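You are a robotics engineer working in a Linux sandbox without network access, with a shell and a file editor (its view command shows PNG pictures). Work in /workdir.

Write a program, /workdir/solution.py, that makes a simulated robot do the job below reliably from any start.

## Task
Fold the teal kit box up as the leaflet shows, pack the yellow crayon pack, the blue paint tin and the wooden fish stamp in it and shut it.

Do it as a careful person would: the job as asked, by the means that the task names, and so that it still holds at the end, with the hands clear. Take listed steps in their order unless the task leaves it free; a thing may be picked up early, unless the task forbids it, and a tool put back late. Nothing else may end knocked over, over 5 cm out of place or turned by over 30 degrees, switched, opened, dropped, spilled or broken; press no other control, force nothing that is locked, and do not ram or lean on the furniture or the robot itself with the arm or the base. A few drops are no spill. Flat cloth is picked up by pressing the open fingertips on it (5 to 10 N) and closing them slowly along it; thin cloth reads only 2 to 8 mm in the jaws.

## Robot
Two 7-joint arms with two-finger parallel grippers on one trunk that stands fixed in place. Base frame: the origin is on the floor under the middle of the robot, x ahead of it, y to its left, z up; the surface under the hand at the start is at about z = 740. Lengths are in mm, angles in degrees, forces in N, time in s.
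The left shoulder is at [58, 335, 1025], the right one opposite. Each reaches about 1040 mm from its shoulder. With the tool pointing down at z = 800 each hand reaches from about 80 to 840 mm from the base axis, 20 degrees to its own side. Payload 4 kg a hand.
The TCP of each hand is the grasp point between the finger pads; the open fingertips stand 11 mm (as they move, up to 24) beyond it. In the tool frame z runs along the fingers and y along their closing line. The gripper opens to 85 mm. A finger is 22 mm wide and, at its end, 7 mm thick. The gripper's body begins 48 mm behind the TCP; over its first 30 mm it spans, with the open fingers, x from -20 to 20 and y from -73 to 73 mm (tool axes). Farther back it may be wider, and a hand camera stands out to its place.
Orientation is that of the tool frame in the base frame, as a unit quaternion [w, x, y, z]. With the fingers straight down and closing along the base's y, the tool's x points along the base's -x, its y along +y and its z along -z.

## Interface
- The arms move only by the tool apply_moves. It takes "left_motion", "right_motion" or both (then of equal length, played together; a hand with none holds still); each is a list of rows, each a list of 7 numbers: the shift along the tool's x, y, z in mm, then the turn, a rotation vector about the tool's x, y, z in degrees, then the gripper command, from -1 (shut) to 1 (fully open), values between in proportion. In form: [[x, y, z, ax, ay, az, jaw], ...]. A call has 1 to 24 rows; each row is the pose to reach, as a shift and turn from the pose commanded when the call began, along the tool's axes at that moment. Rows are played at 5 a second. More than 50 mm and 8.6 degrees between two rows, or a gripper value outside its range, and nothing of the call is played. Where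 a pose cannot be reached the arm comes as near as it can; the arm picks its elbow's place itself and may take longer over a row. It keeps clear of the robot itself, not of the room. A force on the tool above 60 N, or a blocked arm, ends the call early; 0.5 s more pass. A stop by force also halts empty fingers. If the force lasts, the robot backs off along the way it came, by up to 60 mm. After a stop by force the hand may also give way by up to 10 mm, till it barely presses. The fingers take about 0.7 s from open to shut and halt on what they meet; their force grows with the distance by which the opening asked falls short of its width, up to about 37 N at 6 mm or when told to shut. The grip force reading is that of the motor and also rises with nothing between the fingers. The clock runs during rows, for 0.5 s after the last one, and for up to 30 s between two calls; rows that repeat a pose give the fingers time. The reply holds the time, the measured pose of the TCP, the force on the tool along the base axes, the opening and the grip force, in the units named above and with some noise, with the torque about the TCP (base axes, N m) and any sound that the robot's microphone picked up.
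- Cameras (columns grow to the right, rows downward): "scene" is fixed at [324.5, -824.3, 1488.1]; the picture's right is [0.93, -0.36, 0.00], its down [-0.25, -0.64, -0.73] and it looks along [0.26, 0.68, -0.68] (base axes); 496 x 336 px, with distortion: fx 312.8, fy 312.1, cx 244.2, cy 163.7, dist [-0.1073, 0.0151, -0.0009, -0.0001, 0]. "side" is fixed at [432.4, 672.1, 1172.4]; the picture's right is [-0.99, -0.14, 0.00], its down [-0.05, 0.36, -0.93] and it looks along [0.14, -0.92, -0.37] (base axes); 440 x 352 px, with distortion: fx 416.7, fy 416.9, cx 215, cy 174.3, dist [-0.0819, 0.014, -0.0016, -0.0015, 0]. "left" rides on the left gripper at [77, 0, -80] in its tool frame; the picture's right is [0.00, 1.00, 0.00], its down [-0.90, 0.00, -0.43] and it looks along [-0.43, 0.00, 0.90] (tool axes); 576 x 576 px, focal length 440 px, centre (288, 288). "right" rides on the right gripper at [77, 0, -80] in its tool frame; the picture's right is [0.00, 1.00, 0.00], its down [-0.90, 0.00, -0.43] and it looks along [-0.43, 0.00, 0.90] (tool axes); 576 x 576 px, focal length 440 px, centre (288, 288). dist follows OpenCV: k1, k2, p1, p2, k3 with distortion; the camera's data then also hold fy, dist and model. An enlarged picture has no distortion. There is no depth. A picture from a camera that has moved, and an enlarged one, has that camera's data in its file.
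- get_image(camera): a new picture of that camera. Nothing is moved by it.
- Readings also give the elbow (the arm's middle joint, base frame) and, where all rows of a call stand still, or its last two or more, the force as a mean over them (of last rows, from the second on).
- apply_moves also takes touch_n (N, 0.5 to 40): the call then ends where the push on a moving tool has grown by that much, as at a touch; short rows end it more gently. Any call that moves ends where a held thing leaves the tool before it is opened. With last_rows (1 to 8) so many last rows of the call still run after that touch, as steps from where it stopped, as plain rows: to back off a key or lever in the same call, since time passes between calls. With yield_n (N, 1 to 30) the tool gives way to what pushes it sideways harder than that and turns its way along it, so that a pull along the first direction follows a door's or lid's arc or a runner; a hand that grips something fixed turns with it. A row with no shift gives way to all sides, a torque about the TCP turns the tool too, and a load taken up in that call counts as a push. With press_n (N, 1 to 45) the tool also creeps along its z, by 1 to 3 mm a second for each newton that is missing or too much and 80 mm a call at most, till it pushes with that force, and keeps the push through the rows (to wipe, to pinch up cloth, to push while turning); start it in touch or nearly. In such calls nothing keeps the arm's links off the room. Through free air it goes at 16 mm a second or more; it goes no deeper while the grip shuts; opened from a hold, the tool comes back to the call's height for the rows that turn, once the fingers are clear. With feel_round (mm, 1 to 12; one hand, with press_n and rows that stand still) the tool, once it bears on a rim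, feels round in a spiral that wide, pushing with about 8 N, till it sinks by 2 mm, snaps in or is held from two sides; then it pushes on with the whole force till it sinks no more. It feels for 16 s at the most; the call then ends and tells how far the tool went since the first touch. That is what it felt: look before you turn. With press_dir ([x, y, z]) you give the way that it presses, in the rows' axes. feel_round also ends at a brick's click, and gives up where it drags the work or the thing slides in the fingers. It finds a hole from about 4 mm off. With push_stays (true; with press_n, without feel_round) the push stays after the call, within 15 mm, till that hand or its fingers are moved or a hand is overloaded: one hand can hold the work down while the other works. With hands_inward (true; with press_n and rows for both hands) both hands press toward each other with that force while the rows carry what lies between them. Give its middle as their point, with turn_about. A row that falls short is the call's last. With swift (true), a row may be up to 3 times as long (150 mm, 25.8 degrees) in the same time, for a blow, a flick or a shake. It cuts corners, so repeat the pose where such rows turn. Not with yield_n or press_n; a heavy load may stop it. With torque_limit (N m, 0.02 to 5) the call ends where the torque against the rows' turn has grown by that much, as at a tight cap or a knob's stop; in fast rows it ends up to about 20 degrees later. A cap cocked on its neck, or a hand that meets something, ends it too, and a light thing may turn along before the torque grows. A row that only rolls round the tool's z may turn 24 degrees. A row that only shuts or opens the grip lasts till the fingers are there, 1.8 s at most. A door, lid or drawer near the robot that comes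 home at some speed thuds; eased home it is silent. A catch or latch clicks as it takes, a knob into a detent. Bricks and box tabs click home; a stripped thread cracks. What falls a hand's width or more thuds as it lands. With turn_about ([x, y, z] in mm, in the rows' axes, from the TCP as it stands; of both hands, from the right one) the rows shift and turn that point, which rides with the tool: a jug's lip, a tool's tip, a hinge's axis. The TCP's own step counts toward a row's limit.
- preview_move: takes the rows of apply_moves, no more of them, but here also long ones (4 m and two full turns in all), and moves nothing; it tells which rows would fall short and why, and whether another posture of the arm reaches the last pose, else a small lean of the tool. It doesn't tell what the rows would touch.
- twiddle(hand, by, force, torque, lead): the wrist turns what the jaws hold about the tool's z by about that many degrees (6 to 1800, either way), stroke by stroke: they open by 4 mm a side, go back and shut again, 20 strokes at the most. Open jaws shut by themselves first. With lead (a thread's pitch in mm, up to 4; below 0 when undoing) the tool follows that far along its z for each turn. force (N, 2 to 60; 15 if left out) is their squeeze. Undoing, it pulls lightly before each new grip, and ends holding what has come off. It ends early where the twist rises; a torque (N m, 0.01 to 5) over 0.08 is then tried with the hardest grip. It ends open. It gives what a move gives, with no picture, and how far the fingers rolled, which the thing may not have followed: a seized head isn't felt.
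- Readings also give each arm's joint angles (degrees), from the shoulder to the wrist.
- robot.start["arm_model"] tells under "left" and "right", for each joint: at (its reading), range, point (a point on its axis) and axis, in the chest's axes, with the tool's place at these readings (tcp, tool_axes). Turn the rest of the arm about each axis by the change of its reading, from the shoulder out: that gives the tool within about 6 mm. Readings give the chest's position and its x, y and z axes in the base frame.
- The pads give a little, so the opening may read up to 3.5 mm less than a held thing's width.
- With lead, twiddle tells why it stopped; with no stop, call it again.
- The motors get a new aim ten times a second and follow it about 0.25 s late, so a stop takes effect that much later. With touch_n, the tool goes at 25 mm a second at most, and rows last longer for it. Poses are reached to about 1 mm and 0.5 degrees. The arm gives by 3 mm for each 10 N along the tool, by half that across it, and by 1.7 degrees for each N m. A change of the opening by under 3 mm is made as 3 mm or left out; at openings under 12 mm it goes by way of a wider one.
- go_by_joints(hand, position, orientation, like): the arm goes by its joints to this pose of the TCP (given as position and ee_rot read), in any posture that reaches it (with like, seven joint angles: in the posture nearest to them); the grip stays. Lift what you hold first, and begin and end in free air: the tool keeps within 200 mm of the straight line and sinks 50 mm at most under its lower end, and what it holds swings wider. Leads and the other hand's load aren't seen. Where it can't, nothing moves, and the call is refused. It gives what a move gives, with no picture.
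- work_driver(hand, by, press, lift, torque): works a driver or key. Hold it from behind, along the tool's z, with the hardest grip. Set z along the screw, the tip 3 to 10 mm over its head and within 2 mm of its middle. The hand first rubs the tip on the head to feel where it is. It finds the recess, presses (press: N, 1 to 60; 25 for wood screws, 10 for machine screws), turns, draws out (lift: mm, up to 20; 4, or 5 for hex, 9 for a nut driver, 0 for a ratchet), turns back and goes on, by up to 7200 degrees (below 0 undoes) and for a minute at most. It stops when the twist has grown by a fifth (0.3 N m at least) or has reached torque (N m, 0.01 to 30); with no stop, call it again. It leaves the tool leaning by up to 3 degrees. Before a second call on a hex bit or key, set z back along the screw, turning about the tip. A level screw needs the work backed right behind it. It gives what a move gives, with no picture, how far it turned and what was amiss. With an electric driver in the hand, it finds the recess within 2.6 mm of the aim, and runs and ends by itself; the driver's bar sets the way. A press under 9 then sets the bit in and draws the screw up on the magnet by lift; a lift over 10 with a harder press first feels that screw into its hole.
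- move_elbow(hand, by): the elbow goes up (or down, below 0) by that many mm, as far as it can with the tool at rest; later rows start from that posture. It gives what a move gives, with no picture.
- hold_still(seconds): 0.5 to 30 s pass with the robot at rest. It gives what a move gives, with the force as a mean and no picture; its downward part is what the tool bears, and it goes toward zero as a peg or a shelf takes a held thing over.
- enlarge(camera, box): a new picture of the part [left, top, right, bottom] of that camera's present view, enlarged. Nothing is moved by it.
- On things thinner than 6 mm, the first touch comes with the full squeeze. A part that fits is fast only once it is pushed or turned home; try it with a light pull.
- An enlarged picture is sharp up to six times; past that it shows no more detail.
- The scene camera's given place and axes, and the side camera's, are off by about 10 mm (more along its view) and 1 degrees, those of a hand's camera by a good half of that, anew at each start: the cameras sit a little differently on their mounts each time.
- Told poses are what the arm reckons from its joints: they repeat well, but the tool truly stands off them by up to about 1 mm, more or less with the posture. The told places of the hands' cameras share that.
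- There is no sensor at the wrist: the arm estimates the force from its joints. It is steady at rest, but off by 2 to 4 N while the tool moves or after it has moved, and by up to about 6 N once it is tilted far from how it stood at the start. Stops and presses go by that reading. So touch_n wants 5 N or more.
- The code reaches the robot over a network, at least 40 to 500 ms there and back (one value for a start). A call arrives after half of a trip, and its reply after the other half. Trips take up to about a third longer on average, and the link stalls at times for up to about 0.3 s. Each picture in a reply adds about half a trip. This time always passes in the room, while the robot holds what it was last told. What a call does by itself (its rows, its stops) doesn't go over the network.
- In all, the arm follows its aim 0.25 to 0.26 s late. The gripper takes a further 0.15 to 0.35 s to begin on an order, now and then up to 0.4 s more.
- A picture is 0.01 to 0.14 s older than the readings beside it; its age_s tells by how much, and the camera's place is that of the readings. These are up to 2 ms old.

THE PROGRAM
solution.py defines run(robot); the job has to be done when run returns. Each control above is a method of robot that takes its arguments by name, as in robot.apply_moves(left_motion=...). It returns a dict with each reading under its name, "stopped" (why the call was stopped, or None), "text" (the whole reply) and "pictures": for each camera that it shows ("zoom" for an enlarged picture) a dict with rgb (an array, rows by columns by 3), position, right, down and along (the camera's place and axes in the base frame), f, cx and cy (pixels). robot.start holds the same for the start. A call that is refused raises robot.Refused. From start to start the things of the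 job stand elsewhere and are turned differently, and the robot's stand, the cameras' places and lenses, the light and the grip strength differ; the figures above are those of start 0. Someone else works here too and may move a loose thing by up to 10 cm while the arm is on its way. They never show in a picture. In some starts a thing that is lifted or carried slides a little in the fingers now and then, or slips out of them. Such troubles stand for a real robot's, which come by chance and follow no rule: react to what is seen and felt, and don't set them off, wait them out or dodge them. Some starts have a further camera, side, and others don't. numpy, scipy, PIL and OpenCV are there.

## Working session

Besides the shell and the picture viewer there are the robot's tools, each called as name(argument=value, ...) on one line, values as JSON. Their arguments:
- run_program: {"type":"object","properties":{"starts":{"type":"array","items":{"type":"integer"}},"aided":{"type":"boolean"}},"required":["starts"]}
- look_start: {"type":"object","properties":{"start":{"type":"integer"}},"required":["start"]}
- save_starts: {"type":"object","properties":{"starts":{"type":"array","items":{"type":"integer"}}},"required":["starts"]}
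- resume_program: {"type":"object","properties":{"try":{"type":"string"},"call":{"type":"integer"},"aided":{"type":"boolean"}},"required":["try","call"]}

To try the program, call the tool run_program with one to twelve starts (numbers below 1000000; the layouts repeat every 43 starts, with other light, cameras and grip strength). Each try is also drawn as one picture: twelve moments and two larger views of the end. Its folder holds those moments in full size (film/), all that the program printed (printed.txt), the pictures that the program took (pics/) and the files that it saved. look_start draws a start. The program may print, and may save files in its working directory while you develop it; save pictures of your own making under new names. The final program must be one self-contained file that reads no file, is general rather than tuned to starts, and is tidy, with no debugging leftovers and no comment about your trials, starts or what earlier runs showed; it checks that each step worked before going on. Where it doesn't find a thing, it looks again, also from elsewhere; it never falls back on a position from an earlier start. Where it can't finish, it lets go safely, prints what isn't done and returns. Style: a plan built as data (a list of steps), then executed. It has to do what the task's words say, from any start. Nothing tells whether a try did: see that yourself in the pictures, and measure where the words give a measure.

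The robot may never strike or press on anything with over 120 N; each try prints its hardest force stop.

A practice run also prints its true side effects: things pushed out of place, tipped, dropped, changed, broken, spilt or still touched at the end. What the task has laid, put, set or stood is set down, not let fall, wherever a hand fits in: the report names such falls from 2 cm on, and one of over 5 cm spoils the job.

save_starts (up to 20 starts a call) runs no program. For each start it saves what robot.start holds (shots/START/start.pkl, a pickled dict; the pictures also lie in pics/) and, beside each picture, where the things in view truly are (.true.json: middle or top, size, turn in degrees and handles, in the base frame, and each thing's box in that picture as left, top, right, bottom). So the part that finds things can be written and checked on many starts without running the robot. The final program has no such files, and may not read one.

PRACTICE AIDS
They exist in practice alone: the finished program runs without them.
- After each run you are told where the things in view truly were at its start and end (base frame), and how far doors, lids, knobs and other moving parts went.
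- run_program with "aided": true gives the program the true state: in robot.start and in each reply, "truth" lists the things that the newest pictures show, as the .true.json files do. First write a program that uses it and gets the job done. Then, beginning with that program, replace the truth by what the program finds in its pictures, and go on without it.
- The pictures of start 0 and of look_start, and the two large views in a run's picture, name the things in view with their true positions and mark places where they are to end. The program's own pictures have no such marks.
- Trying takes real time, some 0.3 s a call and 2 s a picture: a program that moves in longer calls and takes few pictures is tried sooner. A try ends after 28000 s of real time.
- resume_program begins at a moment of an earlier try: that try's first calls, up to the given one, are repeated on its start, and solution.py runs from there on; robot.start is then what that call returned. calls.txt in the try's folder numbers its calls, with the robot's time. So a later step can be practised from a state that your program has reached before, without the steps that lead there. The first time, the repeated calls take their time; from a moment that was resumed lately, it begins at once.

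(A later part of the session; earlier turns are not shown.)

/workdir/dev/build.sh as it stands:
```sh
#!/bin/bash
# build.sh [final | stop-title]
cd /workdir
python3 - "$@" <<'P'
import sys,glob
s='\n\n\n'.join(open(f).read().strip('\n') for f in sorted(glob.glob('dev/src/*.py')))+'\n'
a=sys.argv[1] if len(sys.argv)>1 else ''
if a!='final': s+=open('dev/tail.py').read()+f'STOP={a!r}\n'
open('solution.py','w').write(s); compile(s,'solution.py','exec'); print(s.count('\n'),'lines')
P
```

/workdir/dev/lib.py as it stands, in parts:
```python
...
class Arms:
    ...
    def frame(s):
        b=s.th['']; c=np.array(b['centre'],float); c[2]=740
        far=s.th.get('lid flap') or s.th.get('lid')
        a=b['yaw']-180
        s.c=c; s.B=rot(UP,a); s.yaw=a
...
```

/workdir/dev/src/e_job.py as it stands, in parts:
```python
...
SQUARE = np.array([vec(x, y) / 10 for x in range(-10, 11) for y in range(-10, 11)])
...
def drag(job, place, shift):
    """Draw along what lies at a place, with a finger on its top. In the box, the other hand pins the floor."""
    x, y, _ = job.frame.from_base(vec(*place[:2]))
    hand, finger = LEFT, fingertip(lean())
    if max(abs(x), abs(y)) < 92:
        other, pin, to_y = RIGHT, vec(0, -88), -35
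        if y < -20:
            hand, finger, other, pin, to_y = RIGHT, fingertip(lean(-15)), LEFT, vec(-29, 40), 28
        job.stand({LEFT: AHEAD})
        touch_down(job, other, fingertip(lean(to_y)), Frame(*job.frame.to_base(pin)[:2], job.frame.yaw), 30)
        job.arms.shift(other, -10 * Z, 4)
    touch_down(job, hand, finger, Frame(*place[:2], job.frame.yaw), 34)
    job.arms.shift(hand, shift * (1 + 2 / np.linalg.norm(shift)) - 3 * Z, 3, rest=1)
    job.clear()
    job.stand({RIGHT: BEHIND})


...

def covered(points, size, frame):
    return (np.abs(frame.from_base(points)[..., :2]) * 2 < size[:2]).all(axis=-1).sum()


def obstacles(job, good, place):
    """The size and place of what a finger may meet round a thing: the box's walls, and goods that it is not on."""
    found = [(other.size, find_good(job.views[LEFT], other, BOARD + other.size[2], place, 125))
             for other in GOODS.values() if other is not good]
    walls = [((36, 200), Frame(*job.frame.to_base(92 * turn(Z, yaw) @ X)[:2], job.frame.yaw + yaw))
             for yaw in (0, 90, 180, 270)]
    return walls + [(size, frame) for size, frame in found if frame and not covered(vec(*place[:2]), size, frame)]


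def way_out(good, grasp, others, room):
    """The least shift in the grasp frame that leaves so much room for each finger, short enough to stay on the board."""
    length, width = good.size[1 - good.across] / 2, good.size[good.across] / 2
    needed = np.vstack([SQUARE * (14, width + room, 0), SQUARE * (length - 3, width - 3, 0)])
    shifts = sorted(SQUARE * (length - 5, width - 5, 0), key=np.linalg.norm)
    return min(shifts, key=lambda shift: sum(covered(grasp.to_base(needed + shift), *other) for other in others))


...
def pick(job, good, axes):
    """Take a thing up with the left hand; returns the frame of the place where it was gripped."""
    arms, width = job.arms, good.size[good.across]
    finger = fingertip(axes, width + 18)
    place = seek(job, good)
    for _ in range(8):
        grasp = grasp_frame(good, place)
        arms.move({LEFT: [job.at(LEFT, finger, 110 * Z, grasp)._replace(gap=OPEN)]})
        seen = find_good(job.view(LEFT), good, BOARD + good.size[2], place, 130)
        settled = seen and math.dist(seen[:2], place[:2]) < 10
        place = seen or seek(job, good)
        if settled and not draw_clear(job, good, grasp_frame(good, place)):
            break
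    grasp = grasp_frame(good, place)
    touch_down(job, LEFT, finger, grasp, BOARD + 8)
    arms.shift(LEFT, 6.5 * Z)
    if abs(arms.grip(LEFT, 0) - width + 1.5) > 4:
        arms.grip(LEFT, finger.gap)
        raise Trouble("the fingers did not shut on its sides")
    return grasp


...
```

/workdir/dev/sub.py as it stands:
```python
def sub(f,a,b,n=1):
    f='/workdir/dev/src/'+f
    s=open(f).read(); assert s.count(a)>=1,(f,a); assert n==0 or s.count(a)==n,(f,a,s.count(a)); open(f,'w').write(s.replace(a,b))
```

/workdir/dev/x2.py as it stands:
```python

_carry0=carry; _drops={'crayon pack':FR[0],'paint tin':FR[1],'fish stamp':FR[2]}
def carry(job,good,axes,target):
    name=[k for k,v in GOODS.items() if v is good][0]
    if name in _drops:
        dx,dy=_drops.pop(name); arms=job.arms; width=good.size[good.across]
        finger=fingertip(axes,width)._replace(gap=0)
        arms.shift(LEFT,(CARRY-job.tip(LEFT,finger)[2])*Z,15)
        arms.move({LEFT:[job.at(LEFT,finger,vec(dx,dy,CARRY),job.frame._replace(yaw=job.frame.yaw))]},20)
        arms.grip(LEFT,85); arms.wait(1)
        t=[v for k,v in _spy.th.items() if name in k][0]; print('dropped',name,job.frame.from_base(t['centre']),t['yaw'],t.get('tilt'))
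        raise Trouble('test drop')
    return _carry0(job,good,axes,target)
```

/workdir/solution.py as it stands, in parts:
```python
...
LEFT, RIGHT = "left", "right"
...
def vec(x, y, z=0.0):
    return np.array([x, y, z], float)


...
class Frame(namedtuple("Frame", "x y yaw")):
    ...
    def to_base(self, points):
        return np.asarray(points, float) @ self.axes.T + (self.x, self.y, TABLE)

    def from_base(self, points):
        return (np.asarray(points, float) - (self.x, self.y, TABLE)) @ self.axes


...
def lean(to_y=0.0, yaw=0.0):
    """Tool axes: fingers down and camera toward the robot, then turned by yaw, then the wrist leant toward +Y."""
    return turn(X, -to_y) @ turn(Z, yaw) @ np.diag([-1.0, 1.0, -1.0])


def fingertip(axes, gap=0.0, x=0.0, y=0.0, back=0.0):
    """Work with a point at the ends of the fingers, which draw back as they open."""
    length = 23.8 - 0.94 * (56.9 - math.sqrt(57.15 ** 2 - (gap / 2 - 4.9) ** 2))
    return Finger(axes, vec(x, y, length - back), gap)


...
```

```bash
cd /workdir; sed -n 20,400p runs/065_start12/moves.txt | grep -v 'pic \|stand:\|clear:' | sed 's/ TEXT.*stopped in row/ STOP/; s/pack:[0-9]*>//' | cut -c1-170 | head -150
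```

```text
[15] 616 grip:519  l:[-29.4  58.1  73.5] F[1.6 1.  0.3] g0  box[-1.3  0.2] 0.4
   fit 2 share 0.81 [ 495.1 -113.1   -0.3] err[ 1.2 -0. ] -0.3 nS=90 nFE=90 nBE=90 fS=90 fFE=90 fBE=90 h0=90 h1=82 h2=98 FL=79 fW=94 nW=95 BW=33 LID=-2
== pack the crayon pack #2
   find crayon pack None 
   find crayon pack None 
   find crayon pack None 
   find crayon pack None 
   find crayon pack [467.2 -55.    1.1] err [-0.8  0.   0.1] z752.0
[32] 645 pick:1057  l:[-28.3  58.1 115.5] F[ 1.4 -0.5  1.1] g85  box[-1.2  0. ] 0.3
   find crayon pack [467.4 -55.4   0.8] err [-0.6 -0.4 -0.2] z752.0
   find paint tin None 
   find fish stamp None 
[46] 678 pick:1057  l:[-28.2  57.9 116.4] F[ 0.9 -0.5  0.7] g85  box[-0.2  0.1] 0.3
   find crayon pack [469.1 -63.8   1.2] err [ 0.1 -0.8  0.2] z752.0
   find paint tin None 
   find fish stamp None 
[60] 714 pick:1057  l:[-25.2  48.8 115.4] F[1.8 0.6 0.2] g82  box[0.8 1.1] 0.3
   find crayon pack [470.9 -74.7   1.3] err [-0.1 -0.7  0.3] z752.0
[62] 717 pick:1057  l:[-23.8  38.2 116.3] F[0.1 1.5 0.9] g85  box[0.8 1.1] 0.3
   find crayon pack [470.3 -74.8   1.1] err [-0.7 -0.8  0.1] z752.0
   find paint tin None 
   find fish stamp None 
[76] 752 pick:1057  l:[-25.2  38.2 115. ] F[1.3 0.  1.1] g84  box[1.8 1.1] 0.3
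   find crayon pack [471.4 -83.3   1.1] err [-0.6 -0.3 -0.9] z752.0
   find paint tin None 
   find fish stamp None 
[78] 756 pick:1064>touch_down:975  l:[-24.4  29.9  75.7] F[ 1.6 -0.5 -0.2] g66  box[1.8 1.1] 0.3
[79] 759 pick:1064>touch_down:977  l:[-23.4  29.9  15.6] F[ 0.4 -0.1  1. ] g66  box[1.8 1.1] 0.3
[80] 761 pick:1064>touch_down:978  l:[-23.   29.2  11. ] F[ 0.8 -0.8  1. ] g66  box[0.8 1.1] 0.3 STOP 6 (left hand): the force on the tool changed by as much as was asked
[81] 762 pick:1065  l:[-23.4  29.5  18. ] F[1.1 0.2 0.2] g66  box[0.8 1.1] 0.3
[82] 764 pick:1066>grip:519  l:[-23.4  29.2  14.3] F[ 1.   0.4 -0.3] g48  box[1.8 1.1] 0.3
[83] 766 carry:1320>carry:1076  l:[-23.4  30.1  75.7] F[ 1.3  0.  -0.7] g48  box[0.8 1.1] 0.3
[84] 767 carry:1320>carry:1077  l:[-29.5  25.8  76.2] F[1.7 1.7 0.5] g48  box[0.8 1.1] 0.3
   find crayon pack [454.1 -86.1  -0. ] err [-11.9   0.9  -0. ] z814.0
[86] 770 carry:1320>carry:1082>touch_down:975  l:[-17.5  26.3  75.2] F[-0.5  0.3 -0.6] g48  box[0.8 1.1] 0.3
[87] 773 carry:1320>carry:1082>touch_down:977  l:[-17.2  24.4  20.8] F[ 1.9 -0.3  0.8] g48  box[0.8 1.1] 0.3
[88] 775 carry:1320>carry:1082>touch_down:978  l:[-16.4  23.8  13.9] F[1.1 1.2 1.1] g48  box[1.8 1.1] 0.3 STOP 7 (left hand): the force on the tool changed by as much as 
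[89] 776 carry:1320>carry:1086>grip:519  l:[-16.4  23.8  15.8] F[1.1 1.1 0.6] g58  box[1.8 1.1] 0.3
[90] 779 carry:1320>carry:1087  l:[-16.3  24.3  96.1] F[ 1.1  0.1 -1.8] g58  box[1.8 1.1] 0.3
   fit 2 share 0.82 [ 497.3 -112.3    0. ] err[ 0.3 -0.3] 0.0 nS=90 nFE=90 nBE=90 fS=90 fFE=90 fBE=90 h0=90 h1=82 h2=98 FL=79 fW=94 nW=95 BW=7 LID=-9
   find crayon pack [479.1 -88.7  -1.1] err [ 0.1  0.3 -0.1] z752.0
== pack the paint tin #1
   find paint tin [504.7 229.9  87.7] err [ 0.7 -0.1 -0.3] z757.0
[99] 802 pick:1057  l:[  7.5 343.2 115. ] F[ 1.7 -1.   0.5] g85  box[-0.3  0.3] -0.0
   find paint tin [505.  228.3  88.7] err [ 1.  -1.7  0.7] z757.0
   find crayon pack None 
   find fish stamp [421.3 232.3  88.6] err [ 0.3 -0.7  0.6] z758.0
[101] 807 pick:1064>touch_down:975  l:[  7.1 341.3  75.9] F[0.6 1.1 0.9] g70  box[-0.3  0.3] -0.0
[102] 810 pick:1064>touch_down:977  l:[  8.  340.1  15.6] F[0.9 0.9 1. ] g70  box[-0.3  0.3] -0.0
[103] 812 pick:1064>touch_down:978  l:[  8.2 340.1   8.1] F[1.1 1.3 3. ] g70  box[-0.3  0.3] -0.0 STOP 7 (left hand): the force on the tool changed by as much as was aske
[104] 813 pick:1065  l:[  8.3 340.3  14.2] F[ 1.6 -0.2 -0.9] g70  box[-0.3  0.3] -0.0
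[105] 815 pick:1066>grip:519  l:[  8.2 340.2   9.8] F[ 1.5 -0.2 -0.8] g52  box[-0.3  0.3] -0.0
[106] 817 carry:1315  l:[  8.5 340.3  76. ] F[ 0.1  0.2 -1.5] g52  box[-0.3  0.3] -0.0
[107] 820 carry:1316  l:[ 1.3 68.6 75. ] F[ 2.1  0.4 -0.6] g52  box[-0.3  0.3] -0.0
[108] 822 carry:1317>grip:519  l:[ 1.  68.5 83.8] F[ 2.1  0.5 -0.1] g85  box[-1.3  0.3] -0.0
[109] 824 carry:1317>wait:523  l:[ 1.  68.5 83.8] F[ 2.   0.5 -0.2] g85 r:[ -61.2 -293.8  210.3] F[1.7 0.1 0.7] g85  box[-1.3  0.3] -0.0
[110] 826 grip:519  l:[ 0.9 68.7 70.9] F[ 2.   0.5 -0.2] g0  box[-1.3  0.3] -0.0
   fit 2 share 0.80 [ 497.2 -112.     0. ] err[1.2 0. ] 0.0 nS=90 nFE=90 nBE=90 fS=90 fFE=90 fBE=90 h0=90 h1=82 h2=98 FL=79 fW=94 nW=95 BW=4 LID=-5
== pack the paint tin #2
   find paint tin None 
   find paint tin None 
   find paint tin None 
   find paint tin None 
   find paint tin None 
   find paint tin [510.5 -41.4   0. ] err [10.5  3.6  0. ] z778.0
[129] 864 pick:1057  l:[ 12.8  69.6 115. ] F[ 0.9 -0.7  0.8] g85  box[-1.2 -0. ] -0.0
   find paint tin [500.6 -42.1   0.5] err [0.6 2.9 0.5] z778.0
   find crayon pack [478.2 -89.9   0. ] err [-0.8  0.1  2. ] z752.0
   find fish stamp None 
[143] 901 pick:1057  l:[  4.5  69.9 109.8] F[1.4 0.4 1.5] g70  box[-0.2  1. ] -0.0
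   find paint tin [528.4 -64.5 177.3] err [-1.6 -0.5  0.3] z752.0
[145] 905 pick:1057  l:[ 32.   47.3 115.5] F[0.9 0.2 0.6] g85  box[-0.2  1. ] -0.0
   find paint tin [529.5 -64.5  -3.8] err [-0.5 -0.5 -0.8] z752.0
   find crayon pack [ 482.  -111.6  176.2] err [ 1.  -0.6  0.2] z752.0
   find fish stamp None 
[159] 942 pick:1057  l:[ 32.5  47.3 115.1] F[ 2.3  0.5 -0.5] g85  box[0.8 1. ] 1.0
   find paint tin [536.5 -70.8 176.2] err [ 0.5 -0.8  0.2] z752.0
   find crayon pack [ 482.4 -116.6  173.8] err [ 0.4 -0.6 -0.2] z752.0
   find fish stamp None 
[173] 977 pick:1057  l:[ 39.5  41.  115. ] F[ 2.  -0.2  2. ] g85  box[0.8 1. ] 1.0
   find paint tin [536.6 -72.9 177.2] err [-0.4  0.1 -0.8] z752.0
   find crayon pack [ 483.2 -119.7  171.7] err [ 1.2 -0.7 -0.3] z752.0
   find fish stamp None 
[187] 1011 pick:1057  l:[ 40.4  39.1 114.6] F[ 0.7 -0.3  1. ] g85  box[1.8 1. ] 1.0
   find paint tin [526.9 -74.9  -1.4] err [-1.1 -0.9  0.6] z752.0
   find crayon pack [ 483.4 -122.5  172.9] err [ 1.4 -0.5 -0.1] z752.0
   find fish stamp None 
[201] 1044 pick:1057  l:[ 29.9  37.7 114.7] F[1.2 0.1 0.7] g85  box[1.8 2. ] 1.0
   find paint tin [523.6 -72.1  -2.1] err [-0.4 -0.1 -0.1] z752.0
   find crayon pack [ 482.1 -121.9  172.8] err [ 0.1  0.1 -0.2] z752.0
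   find fish stamp None 
[215] 1080 pick:1057  l:[ 26.2  39.9 115.4] F[ 1.5 -0.   1.2] g85  box[2.8 2. ] 1.0
   find paint tin [535.9 -81.  175.6] err [-2.1 -0.   0.6] z752.0
[217] 1084 pick:1064>touch_down:975  l:[39.  31.8 75.5] F[ 1.4 -0.3  1. ] g70  box[2.8 2. ] 1.0
[218] 1087 pick:1064>touch_down:977  l:[38.9 29.  20.3] F[ 0.4 -0.2  5.5] g71  box[2.8 2. ] 1.0
[219] 1089 pick:1064>touch_down:978  l:[38.6 25.9 18.9] F[1.4 0.6 2.5] g72  box[2.8 2. ] 1.0 STOP 5 (left hand): the force on the tool changed by as much as was asked; th
[220] 1090 pick:1065  l:[38.7 25.8 23.5] F[ 1.3 -1.5 -1. ] g70  box[2.8 2. ] 1.0
[221] 1092 pick:1066>grip:519  l:[39.4 24.1 21.7] F[ 1.5  0.2 -0.1] g0  box[2.8 2. ] 1.0 STOP 3 (left hand): the held thing left the tool; the commanded pose is now the m
   fit 2 share 0.80 [ 500.5 -110.     0.5] err[ 0.5 -0. ] -0.5 nS=90 nFE=90 nBE=90 fS=90 fFE=90 fBE=90 h0=90 h1=82 h2=98 FL=79 fW=94 nW=95 BW=3 LID=-4
== pack the paint tin #3
   find paint tin None 
   find paint tin None 
   find paint tin None 
   find paint tin None 
   find paint tin [ 530.8 -110.1  167. ] err [-2.2  1.9  0. ] z752.0
[238] 1127 pick:1057  l:[ 30.3  -0.9 116.2] F[1.9 0.5 0.9] g85  box[-0.5  0. ] 0.5
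   find paint tin [ 534.1 -113.1  167.4] err [ 1.1 -1.1  0.4] z752.0
   find crayon pack [ 478.9 -150.3  164.1] err [ 2.9 -0.3  0.1] z752.0
   find fish stamp None 
[252] 1172 pick:1057  l:[ 33.9  -3.4 114.5] F[1.9 0.3 1.8] g85  box[-0.5  0. ] 0.5
   find paint tin [527.2 -97.8 166.2] err [ 1.2 -0.8 -0.8] z752.0
[254] 1176 pick:1057  l:[ 27.   12.4 114.5] F[ 3.2 -2.7  0.7] g85  box[-0.5  0. ] 0.5
   find paint tin [527.1 -97.8 167.3] err [ 1.1 -0.8  0.3] z752.0
   find crayon pack [ 479.3 -149.2  164.1] err [ 3.3 -0.2  0.1] z752.0
   find fish stamp [ 522.6 -102.5   76.8] err [ 101.6 -335.5  -11.2] z758.0
[268] 1221 pick:1057  l:[ 26.9  12.4 114.3] F[2.1 0.5 0.3] g85  box[0.5 1. ] 0.5
   find paint tin [524.3 -89.6 167. ] err [ 1.3 -0.6  0. ] z752.0
   find crayon pack [ 480.7 -148.2  164.8] err [3.7 0.8 0.8] z752.0
   find fish stamp [544.6 -88.4 167.8] err [ 123.6 -321.4   79.8] z758.0
[282] 1264 pick:1057  l:[ 24.4  20.7 115.5] F[ 0.8 -0.   0.4] g85  box[0.5 1. ] 0.5
   find paint tin [523.9 -81.8 167.9] err [ 0.9 -0.8  0.9] z752.0
   find crayon pack [ 481.1 -148.1  163.6] err [ 3.1 -0.1 -1.4] z752.0
   find fish stamp None 
[296] 1307 pick:1057  l:[ 23.9  28.1 115.5] F[ 1.6 -0.3  0.2] g85  box[1.5 2. ] 0.5
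   find paint tin [525.  -85.  167.8] err [ 2.  -1.   0.8] z752.0
   find crayon pack [ 481.1 -147.7  164.6] err [ 3.1  0.3 -0.4] z752.0
   find fish stamp None 
[310] 1350 pick:1057  l:[ 24.3  24.8 115.3] F[ 0.9 -0.  -0.2] g85  box[1.5 2. ] 0.5
   find paint tin [522.7 -79.9 167.6] err [1.7 0.1 0.6] z752.0
   find crayon pack [ 482.1 -147.3  164.8] err [ 3.1 -0.3 -0.2] z752.0
   find fish stamp [542.6 -79.2 168.1] err [ 121.6 -312.2   80.1] z758.0
```

View /workdir/runs/065_start12/film.png

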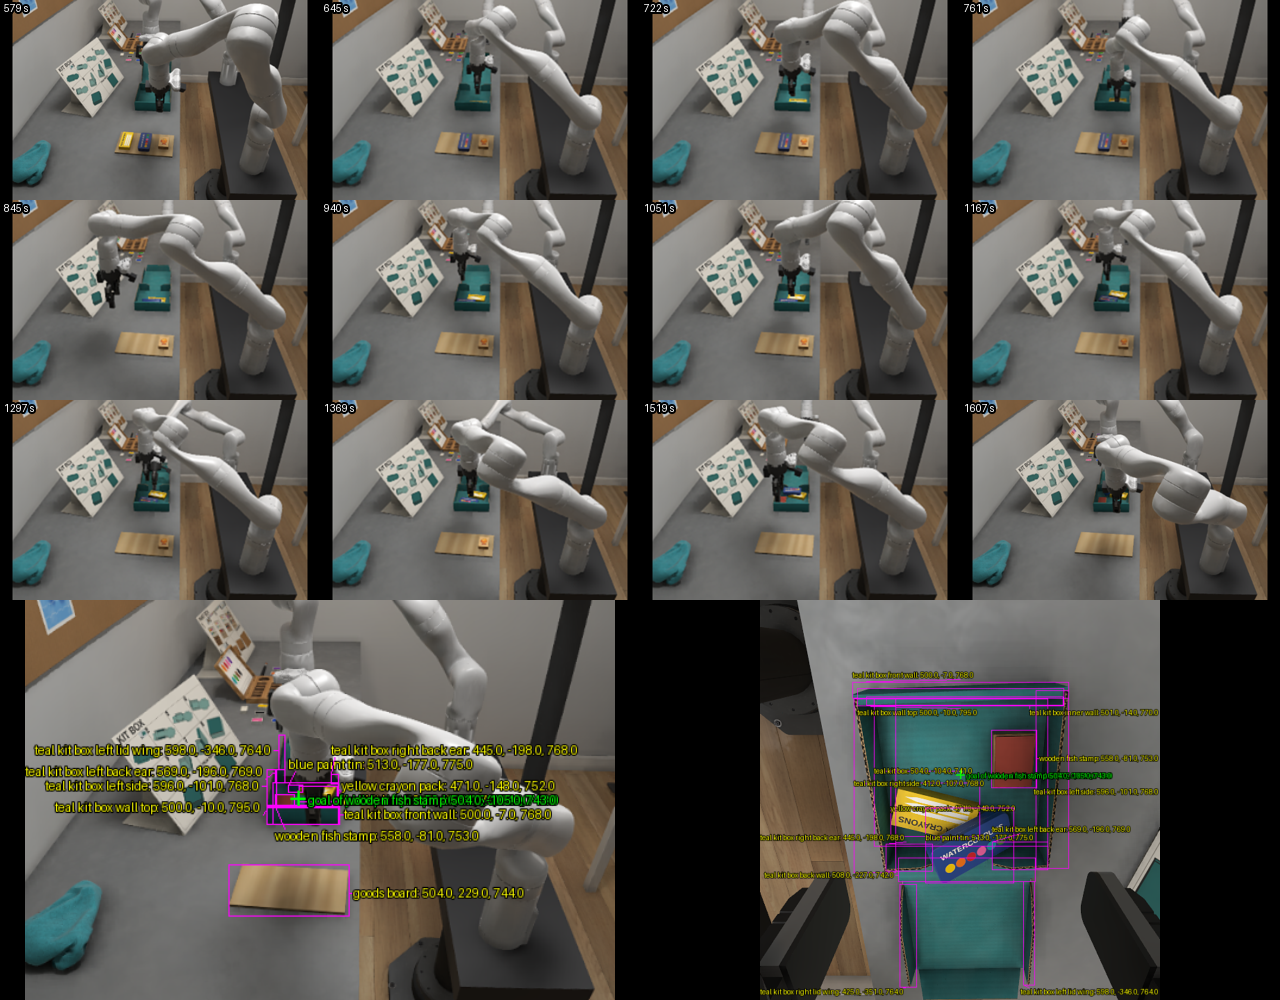

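```bash
cd /workdir; grep -n '^\[\(3[2-9]\|4[0-9]\|5[0-9]\)\]' runs/065_start12/moves.txt | sed 's/ TEXT.*stopped in row/ STOP/; s/pack:[0-9]*>//' | cut -c1-190; for s in 101 104 105; do grep -B3 -A1 'left the tool' runs/061_start$s/moves.txt | cut -c1-200; done
```

```text
44:[32] 645 pick:1057  l:[-28.3  58.1 115.5] F[ 1.4 -0.5  1.1] g85  box[-1.2  0. ] 0.3
45:[33] 645 pick:1058>view:612 pic left
49:[34] 650 pick:1061>draw_clear:1046>drag:990>stand:609>approach:497  l:[-20.3 191.8 210. ] F[ 0.9 -0.9 -1.6] g85  box[-1.2  0. ] 0.3
50:[35] 652 pick:1061>draw_clear:1046>drag:991>touch_down:975  r:[  0.6 -87.7  77. ] F[ 3.5 -0.3  2.5] g0  box[-1.2  0. ] 0.3
51:[36] 655 pick:1061>draw_clear:1046>drag:991>touch_down:977  r:[ -0.6 -87.4  29.5] F[2.9 0.5 2.9] g0  box[-1.2  0. ] 0.3
52:[37] 659 pick:1061>draw_clear:1046>drag:991>touch_down:978  r:[ -0.1 -88.    5.1] F[ 4.2 -1.1  3.1] g0 BW=21 box[-1.2  0. ] 0.3 STOP 15 (right hand): the force on the tool changed by as m
53:[38] 660 pick:1061>draw_clear:1046>drag:992  r:[  0.1 -88.1   4.1] F[ 0.3 -3.2 21.6] g0 BW=6 box[-0.2  0.1] 0.3
54:[39] 662 pick:1061>draw_clear:1046>drag:993>touch_down:975  l:[-28.5  57.6  75.2] F[0.7 1.  0.4] g0 BW=4 box[-0.2  0.1] 0.3
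55:[40] 664 pick:1061>draw_clear:1046>drag:993>touch_down:977  l:[-28.4  56.9  33.9] F[0.8 0.4 2.4] g0  box[-0.2  0.1] 0.3
56:[41] 667 pick:1061>draw_clear:1046>drag:993>touch_down:978  l:[-28.2  57.3  20.9] F[1.4 0.1 1.3] g0  box[-0.2  0.1] 0.3 STOP 11 (left hand): the force on the tool changed by as much as wa
57:[42] 670 pick:1061>draw_clear:1046>drag:994  l:[-26.5  37.6  20.6] F[0.3 4.8 7.9] g0  box[-0.2  0.1] 0.3
58:[43] 672 pick:1061>draw_clear:1046>drag:995>clear:603>approach:497  l:[-26.2  37.8 145.8] F[1.9 0.4 0.1] g0  box[-0.2  0.1] 0.3
59:[44] 675 pick:1061>draw_clear:1046>drag:995>clear:603>approach:497  r:[  1.8 -99.2 158. ] F[ 3.1 -1.3  2.2] g0  box[-0.2  0.1] 0.3
60:[45] 677 pick:1061>draw_clear:1046>drag:996>stand:609>approach:497  r:[ -59.2 -296.2  211.4] F[2.2 0.2 0.3] g85  box[-0.2  0.1] 0.3
61:[46] 678 pick:1057  l:[-28.2  57.9 116.4] F[ 0.9 -0.5  0.7] g85  box[-0.2  0.1] 0.3
62:[47] 678 pick:1058>view:612 pic left
66:[48] 684 pick:1061>draw_clear:1046>drag:990>stand:609>approach:497  l:[-20.9 190.6 209.3] F[-0.6 -0.2  1. ] g85  box[-0.2  0.1] 0.3
67:[49] 686 pick:1061>draw_clear:1046>drag:991>touch_down:975  r:[ -0.  -89.3  74.5] F[4.  0.2 2.3] g0  box[-0.2  0.1] 0.3
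68:[50] 689 pick:1061>draw_clear:1046>drag:991>touch_down:977  r:[ -0.4 -87.3  30.6] F[ 1.6 -2.1  2.4] g0  box[-0.2  0.1] 0.3
69:[51] 693 pick:1061>draw_clear:1046>drag:991>touch_down:978  r:[ -0.3 -87.4   5.1] F[ 3.5 -2.   5.3] g0  box[-0.2  0.1] 0.3 STOP 16 (right hand): the force on the tool changed by as much a
70:[52] 694 pick:1061>draw_clear:1046>drag:992  r:[ -0.3 -87.4   4. ] F[-0.5 -4.2 23.8] g0 BW=2 box[-0.2  0.1] 0.3
71:[53] 696 pick:1061>draw_clear:1046>drag:993>touch_down:975  l:[-26.8  49.7  75.9] F[ 0.8 -1.   0.6] g0  box[0.8 0.1] 0.3
72:[54] 700 pick:1061>draw_clear:1046>drag:993>touch_down:977  l:[-25.7  49.1  34.8] F[ 0.4 -0.3  0.6] g0  box[0.8 1.1] 0.3
73:[55] 702 pick:1061>draw_clear:1046>drag:993>touch_down:978  l:[-25.5  49.3  20.7] F[ 1.  -0.2  1.7] g0  box[0.8 1.1] 0.3 STOP 10 (left hand): the force on the tool changed by as much as w
74:[56] 705 pick:1061>draw_clear:1046>drag:994  l:[-24.2  29.2  20.7] F[0.8 4.7 6.9] g0  box[0.8 1.1] 0.3
75:[57] 708 pick:1061>draw_clear:1046>drag:995>clear:603>approach:497  l:[-25.2  29.2 145. ] F[2.6 0.4 0. ] g0  box[0.8 1.1] 0.3
76:[58] 711 pick:1061>draw_clear:1046>drag:995>clear:603>approach:497  r:[  1.  -99.2 158.4] F[ 2.9 -0.9  1.1] g0  box[0.8 1.1] 0.3
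77:[59] 713 pick:1061>draw_clear:1046>drag:996>stand:609>approach:497  r:[ -58.7 -295.8  211.1] F[ 3.9 -1.   1.3] g85  box[0.8 1.1] 0.3
[72] 181 pick:1037  l:[219.5 308.5   8. ] F[-0.2 -0.2  2.9] g66  box[0.2 0.4] -0.8 TEXT["stopped in row 8 (left hand): the force on the tool changed by as much as was asked; the commanded pose now lie
[73] 182 pick:1038  l:[219.7 308.5  14.4] F[ 0.4 -1.2  0.3] g66  box[0.2 0.4] -0.8
[74] 184 pick:1039>grip:519  l:[219.8 308.5  10.5] F[ 0.4 -1.2  0.4] g48  box[0.2 0.4] -0.8
[75] 186   l:[219.7 308.5  74.6] F[-0.5 -0.7 -0.6] g37  box[0.2 0.4] -0.8 TEXT['stopped in row 5 (left hand): the held thing left the tool; the commanded pose is now the measured one']
[76] 188 clear:599>grip:519  l:[219.6 308.6  77.8] F[-0.4 -0.9 -0.5] g58  box[0.2 0.4] -0.8
[43] 92 pick:1038  l:[-47.9 301.3  14.3] F[-0.8 -0.2 -1. ] g70  box[-1. -0.] -1.0
[44] 94 pick:1039>grip:519  l:[-47.7 301.2  10.4] F[-0.7 -0.1 -1. ] g52  box[-1. -0.] -1.0
[45] 95   l:[-48.  300.8  76.4] F[-0.1  0.1 -2.1] g52  box[-1. -0.] -1.0
[46] 97   l:[-62.6 233.2  72.9] F[0.3 0.1 0.8] g36  box[-1. -0.] -1.0 TEXT['stopped in row 4 (left hand): the held thing left the tool; the commanded pose is now the measured one']
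[47] 99 clear:599>grip:519  l:[-63.  232.8  76.1] F[-0.4 -0.3 -0.2] g56  box[-1. -0.] -1.0
[106] 272 pick:1037  l:[-31.2 295.9   8.2] F[0.3 0.2 1.8] g78  box[-0.2  1.4] 0.1 TEXT["stopped in row 7 (left hand): the force on the tool changed by as much as was asked; the commanded pose now lies
[107] 273 pick:1038  l:[-31.6 296.5  13.9] F[ 1.  -0.2 -1.1] g78  box[-0.2  1.4] 0.1
[108] 276 pick:1039>grip:519  l:[-31.5 296.6   9.2] F[ 1.1  0.  -1.2] g60  box[-0.2  1.4] 0.1
[109] 277   l:[-31.5 295.6  68. ] F[ 1.8  0.7 -0.8] g49  box[-0.2  1.4] 0.1 TEXT['stopped in row 5 (left hand): the held thing left the tool; the commanded pose is now the measured one']
[110] 280 clear:599>grip:519  l:[-31.5 295.3  72.4] F[2.3 0.6 0. ] g70  box[-0.2  1.4] 0.1
```

```bash
cd /workdir/dev; python3 - <<'E'
from sub import sub
sub('e_job.py','''        other, pin, to_y = RIGHT, vec(0, -88), -35
        if y < -20:
            hand, finger, other, pin, to_y = RIGHT, fingertip(lean(-15)), LEFT, vec(-29, 40), 28
''','''        other, pin, to_y = RIGHT, vec(0, -48), -22
        if y < 15:
            hand, finger, other, pin, to_y = RIGHT, fingertip(lean(-15)), LEFT, vec(45 if x < 15 else -45, 45), 12
''')
sub('e_job.py','''    """The size and place of what a finger may meet round a thing: the box's walls, and goods that it is not on."""''','''    """The size and place of what a finger may meet round a thing: the box's walls, and the goods beside it."""''')
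sub('e_job.py','''    return walls + [(size, frame) for size, frame in found if frame and not covered(vec(*place[:2]), size, frame)]
''','''    return walls + [(size, frame) for size, frame in found if frame and math.dist(frame[:2], place[:2]) > 32]
''')
sub('e_job.py','''def covered(points, size, frame):
    return (np.abs(frame.from_base(points)[..., :2]) * 2 < size[:2]).all(axis=-1).sum()


''','')
sub('e_job.py','''    shifts = sorted(SQUARE * (length - 5, width - 5, 0), key=np.linalg.norm)
    return min(shifts, key=lambda shift: sum(covered(grasp.to_base(needed + shift), *other) for other in others))
''','''
    def overlap(shift):
        points = grasp.to_base(needed + shift)
        return sum((np.abs(frame.from_base(points)[:, :2]) * 2 < size[:2]).all(axis=1).sum() for size, frame in others)

    return min(sorted(SQUARE * (length - 5, width - 5, 0), key=np.linalg.norm), key=overlap)
''')
sub('e_job.py','for _ in range(8):\n        grasp','for _ in range(7):\n        grasp')
E
cd ..; dev/build.sh ""; echo "FR=[(-29,50),(0,35),(52,50)]" >> solution.py; cat dev/x2.py >> solution.py
```

```text
1306 lines
```

resume_program(try="059_start12", call=253, aided=true)

```text
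start 12: the program ran to its end; ended at 2057 s after 636 calls; force stops 0; side effects: kit crayons was dropped, not set down; kit fish was dropped, not set down; yellow crayon pack was let fall 6 cm into its place; wooden fish stamp was let fall 7 cm into its place; picture: runs/066_start12/film.png
truly, at the start (base frame, mm): teal kit box middle [511.0, -103.0, 741.0], turned 177.0 degrees; yellow crayon pack middle [589.0, 227.0, 757.0], turned -92.0 degrees; teal kit box inside top [511.0, -104.0, 743.0], turned 177.0 degrees; blue paint tin middle [504.0, 230.0, 757.0], turned -92.0 degrees; wooden fish stamp middle [421.0, 233.0, 758.0], turned -92.0 degrees; teal kit box right back ear middle [387.0, -219.0, 741.0], turned to 0.0 degrees (shut 90.0, open 0.0); teal kit box right side middle [393.0, -97.0, 741.0], turned to 0.0 degrees (shut 90.0, open 0.0); teal kit box back wall middle [505.0, -226.0, 741.0], turned to -0.0 degrees (shut 90.0, open 0.0); goods board middle [504.0, 230.0, 744.0], turned -92.0 degrees; teal kit box right lid wing middle [391.0, -342.0, 741.0], turned to 0.0 degrees (shut 90.0, open 0.0); teal kit box lid middle [499.0, -344.0, 741.0], turned to 0.0 degrees (shut 90.0, open 0.0); teal kit box right front ear middle [398.0, 25.0, 741.0], turned to -0.0 degrees (shut 90.0, open 0.0); teal kit box left back ear middle [623.0, -230.0, 741.0], turned to 0.0 degrees (shut 90.0, open 0.0); teal kit box front wall middle [516.0, 21.0, 741.0], turned to -0.0 degrees (shut 90.0, open 0.0); teal kit box left side middle [629.0, -108.0, 741.0], turned to 0.0 degrees (shut 90.0, open 0.0); teal kit box inner wall middle [519.0, 80.0, 741.0], turned to -0.0 degrees (shut 90.0, open 0.0)
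truly, at the end (base frame, mm): teal kit box middle [521.0, -110.0, 741.0], turned -174.0 degrees; yellow crayon pack middle [499.0, -89.0, 752.0], turned -176.0 degrees; teal kit box inside top [521.0, -112.0, 743.0], turned -174.0 degrees; blue paint tin middle [520.0, -155.0, 752.0], turned -177.0 degrees; wooden fish stamp middle [570.0, -57.0, 753.0], turned -90.0 degrees; teal kit box wall top middle [511.0, -17.0, 795.0], turned to 83.8 degrees (shut 90.0, open 0.0); goods board middle [504.0, 229.0, 744.0], turned -92.0 degrees; teal kit box inner wall middle [512.0, -21.0, 769.0], turned to 95.4 degrees (shut 90.0, open 0.0); teal kit box front wall middle [511.0, -14.0, 768.0], turned to 89.5 degrees (shut 90.0, open 0.0); teal kit box right side middle [430.0, -120.0, 768.0], turned to 89.8 degrees (shut 90.0, open 0.0); teal kit box left side middle [612.0, -101.0, 768.0], turned to 88.9 degrees (shut 90.0, open 0.0); teal kit box right back ear middle [468.0, -208.0, 768.0], turned to 92.3 degrees (shut 90.0, open 0.0); teal kit box left back ear middle [592.0, -196.0, 769.0], turned to 91.8 degrees (shut 90.0, open 0.0); teal kit box back wall middle [533.0, -230.0, 755.0], turned to 29.3 degrees (shut 90.0, open 0.0); teal kit box left lid wing middle [628.0, -319.0, 829.0], turned to 92.3 degrees (shut 90.0, open 0.0); teal kit box right lid wing middle [456.0, -336.0, 829.0], turned to 89.2 degrees (shut 90.0, open 0.0)
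truly, parts that move: teal kit box right back ear turns from 90 (shut) to 0 (open) degrees: 0 at the start, 0 to 92.7 on the way, 92.3 at the end; teal kit box right side turns from 90 (shut) to 0 (open) degrees: 0 at the start, 0 to 90.2 on the way, 89.8 at the end; teal kit box back wall turns from 90 (shut) to 0 (open) degrees: -0 at the start, -0 to 31 on the way, 29.3 at the end; teal kit box right lid wing turns from 90 (shut) to 0 (open) degrees: 0 at the start, 0 to 89.4 on the way, 89.2 at the end; teal kit box lid turns from 90 (shut) to 0 (open) degrees: 0 at the start, -2.4 to 0 on the way, -2.1 at the end; teal kit box right front ear turns from 90 (shut) to 0 (open) degrees: -0 at the start, -0 to 89.6 on the way, 89.6 at the end; teal kit box left back ear turns from 90 (shut) to 0 (open) degrees: 0 at the start, 0 to 92.1 on the way, 91.8 at the end; teal kit box front wall turns from 90 (shut) to 0 (open) degrees: -0 at the start, -0 to 89.6 on the way, 89.5 at the end
restored /workdir/runs/059_start12/job.pkl 10
dropped crayon pack [-29.7  50.   12. ] -176.0 0
pack the crayon pack: test drop
[89] t=773 pack the crayon pack x2 ok 
dropped paint tin [ 1.4 35.3 30. ] -177.0 0
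pack the paint tin: test drop
[156] t=916 pack the paint tin x2 ok 
dropped fish stamp [53.7 48.1 13. ] -95.0 0
pack the fish stamp: test drop
pack the fish stamp: the fingers did not shut on its sides
pack the fish stamp: the fingers did not shut on its sides
pack the fish stamp: the fingers did not shut on its sides
pack the fish stamp: the fingers did not shut on its sides
[636] t=2056 pack the fish stamp x5 FAILED
```

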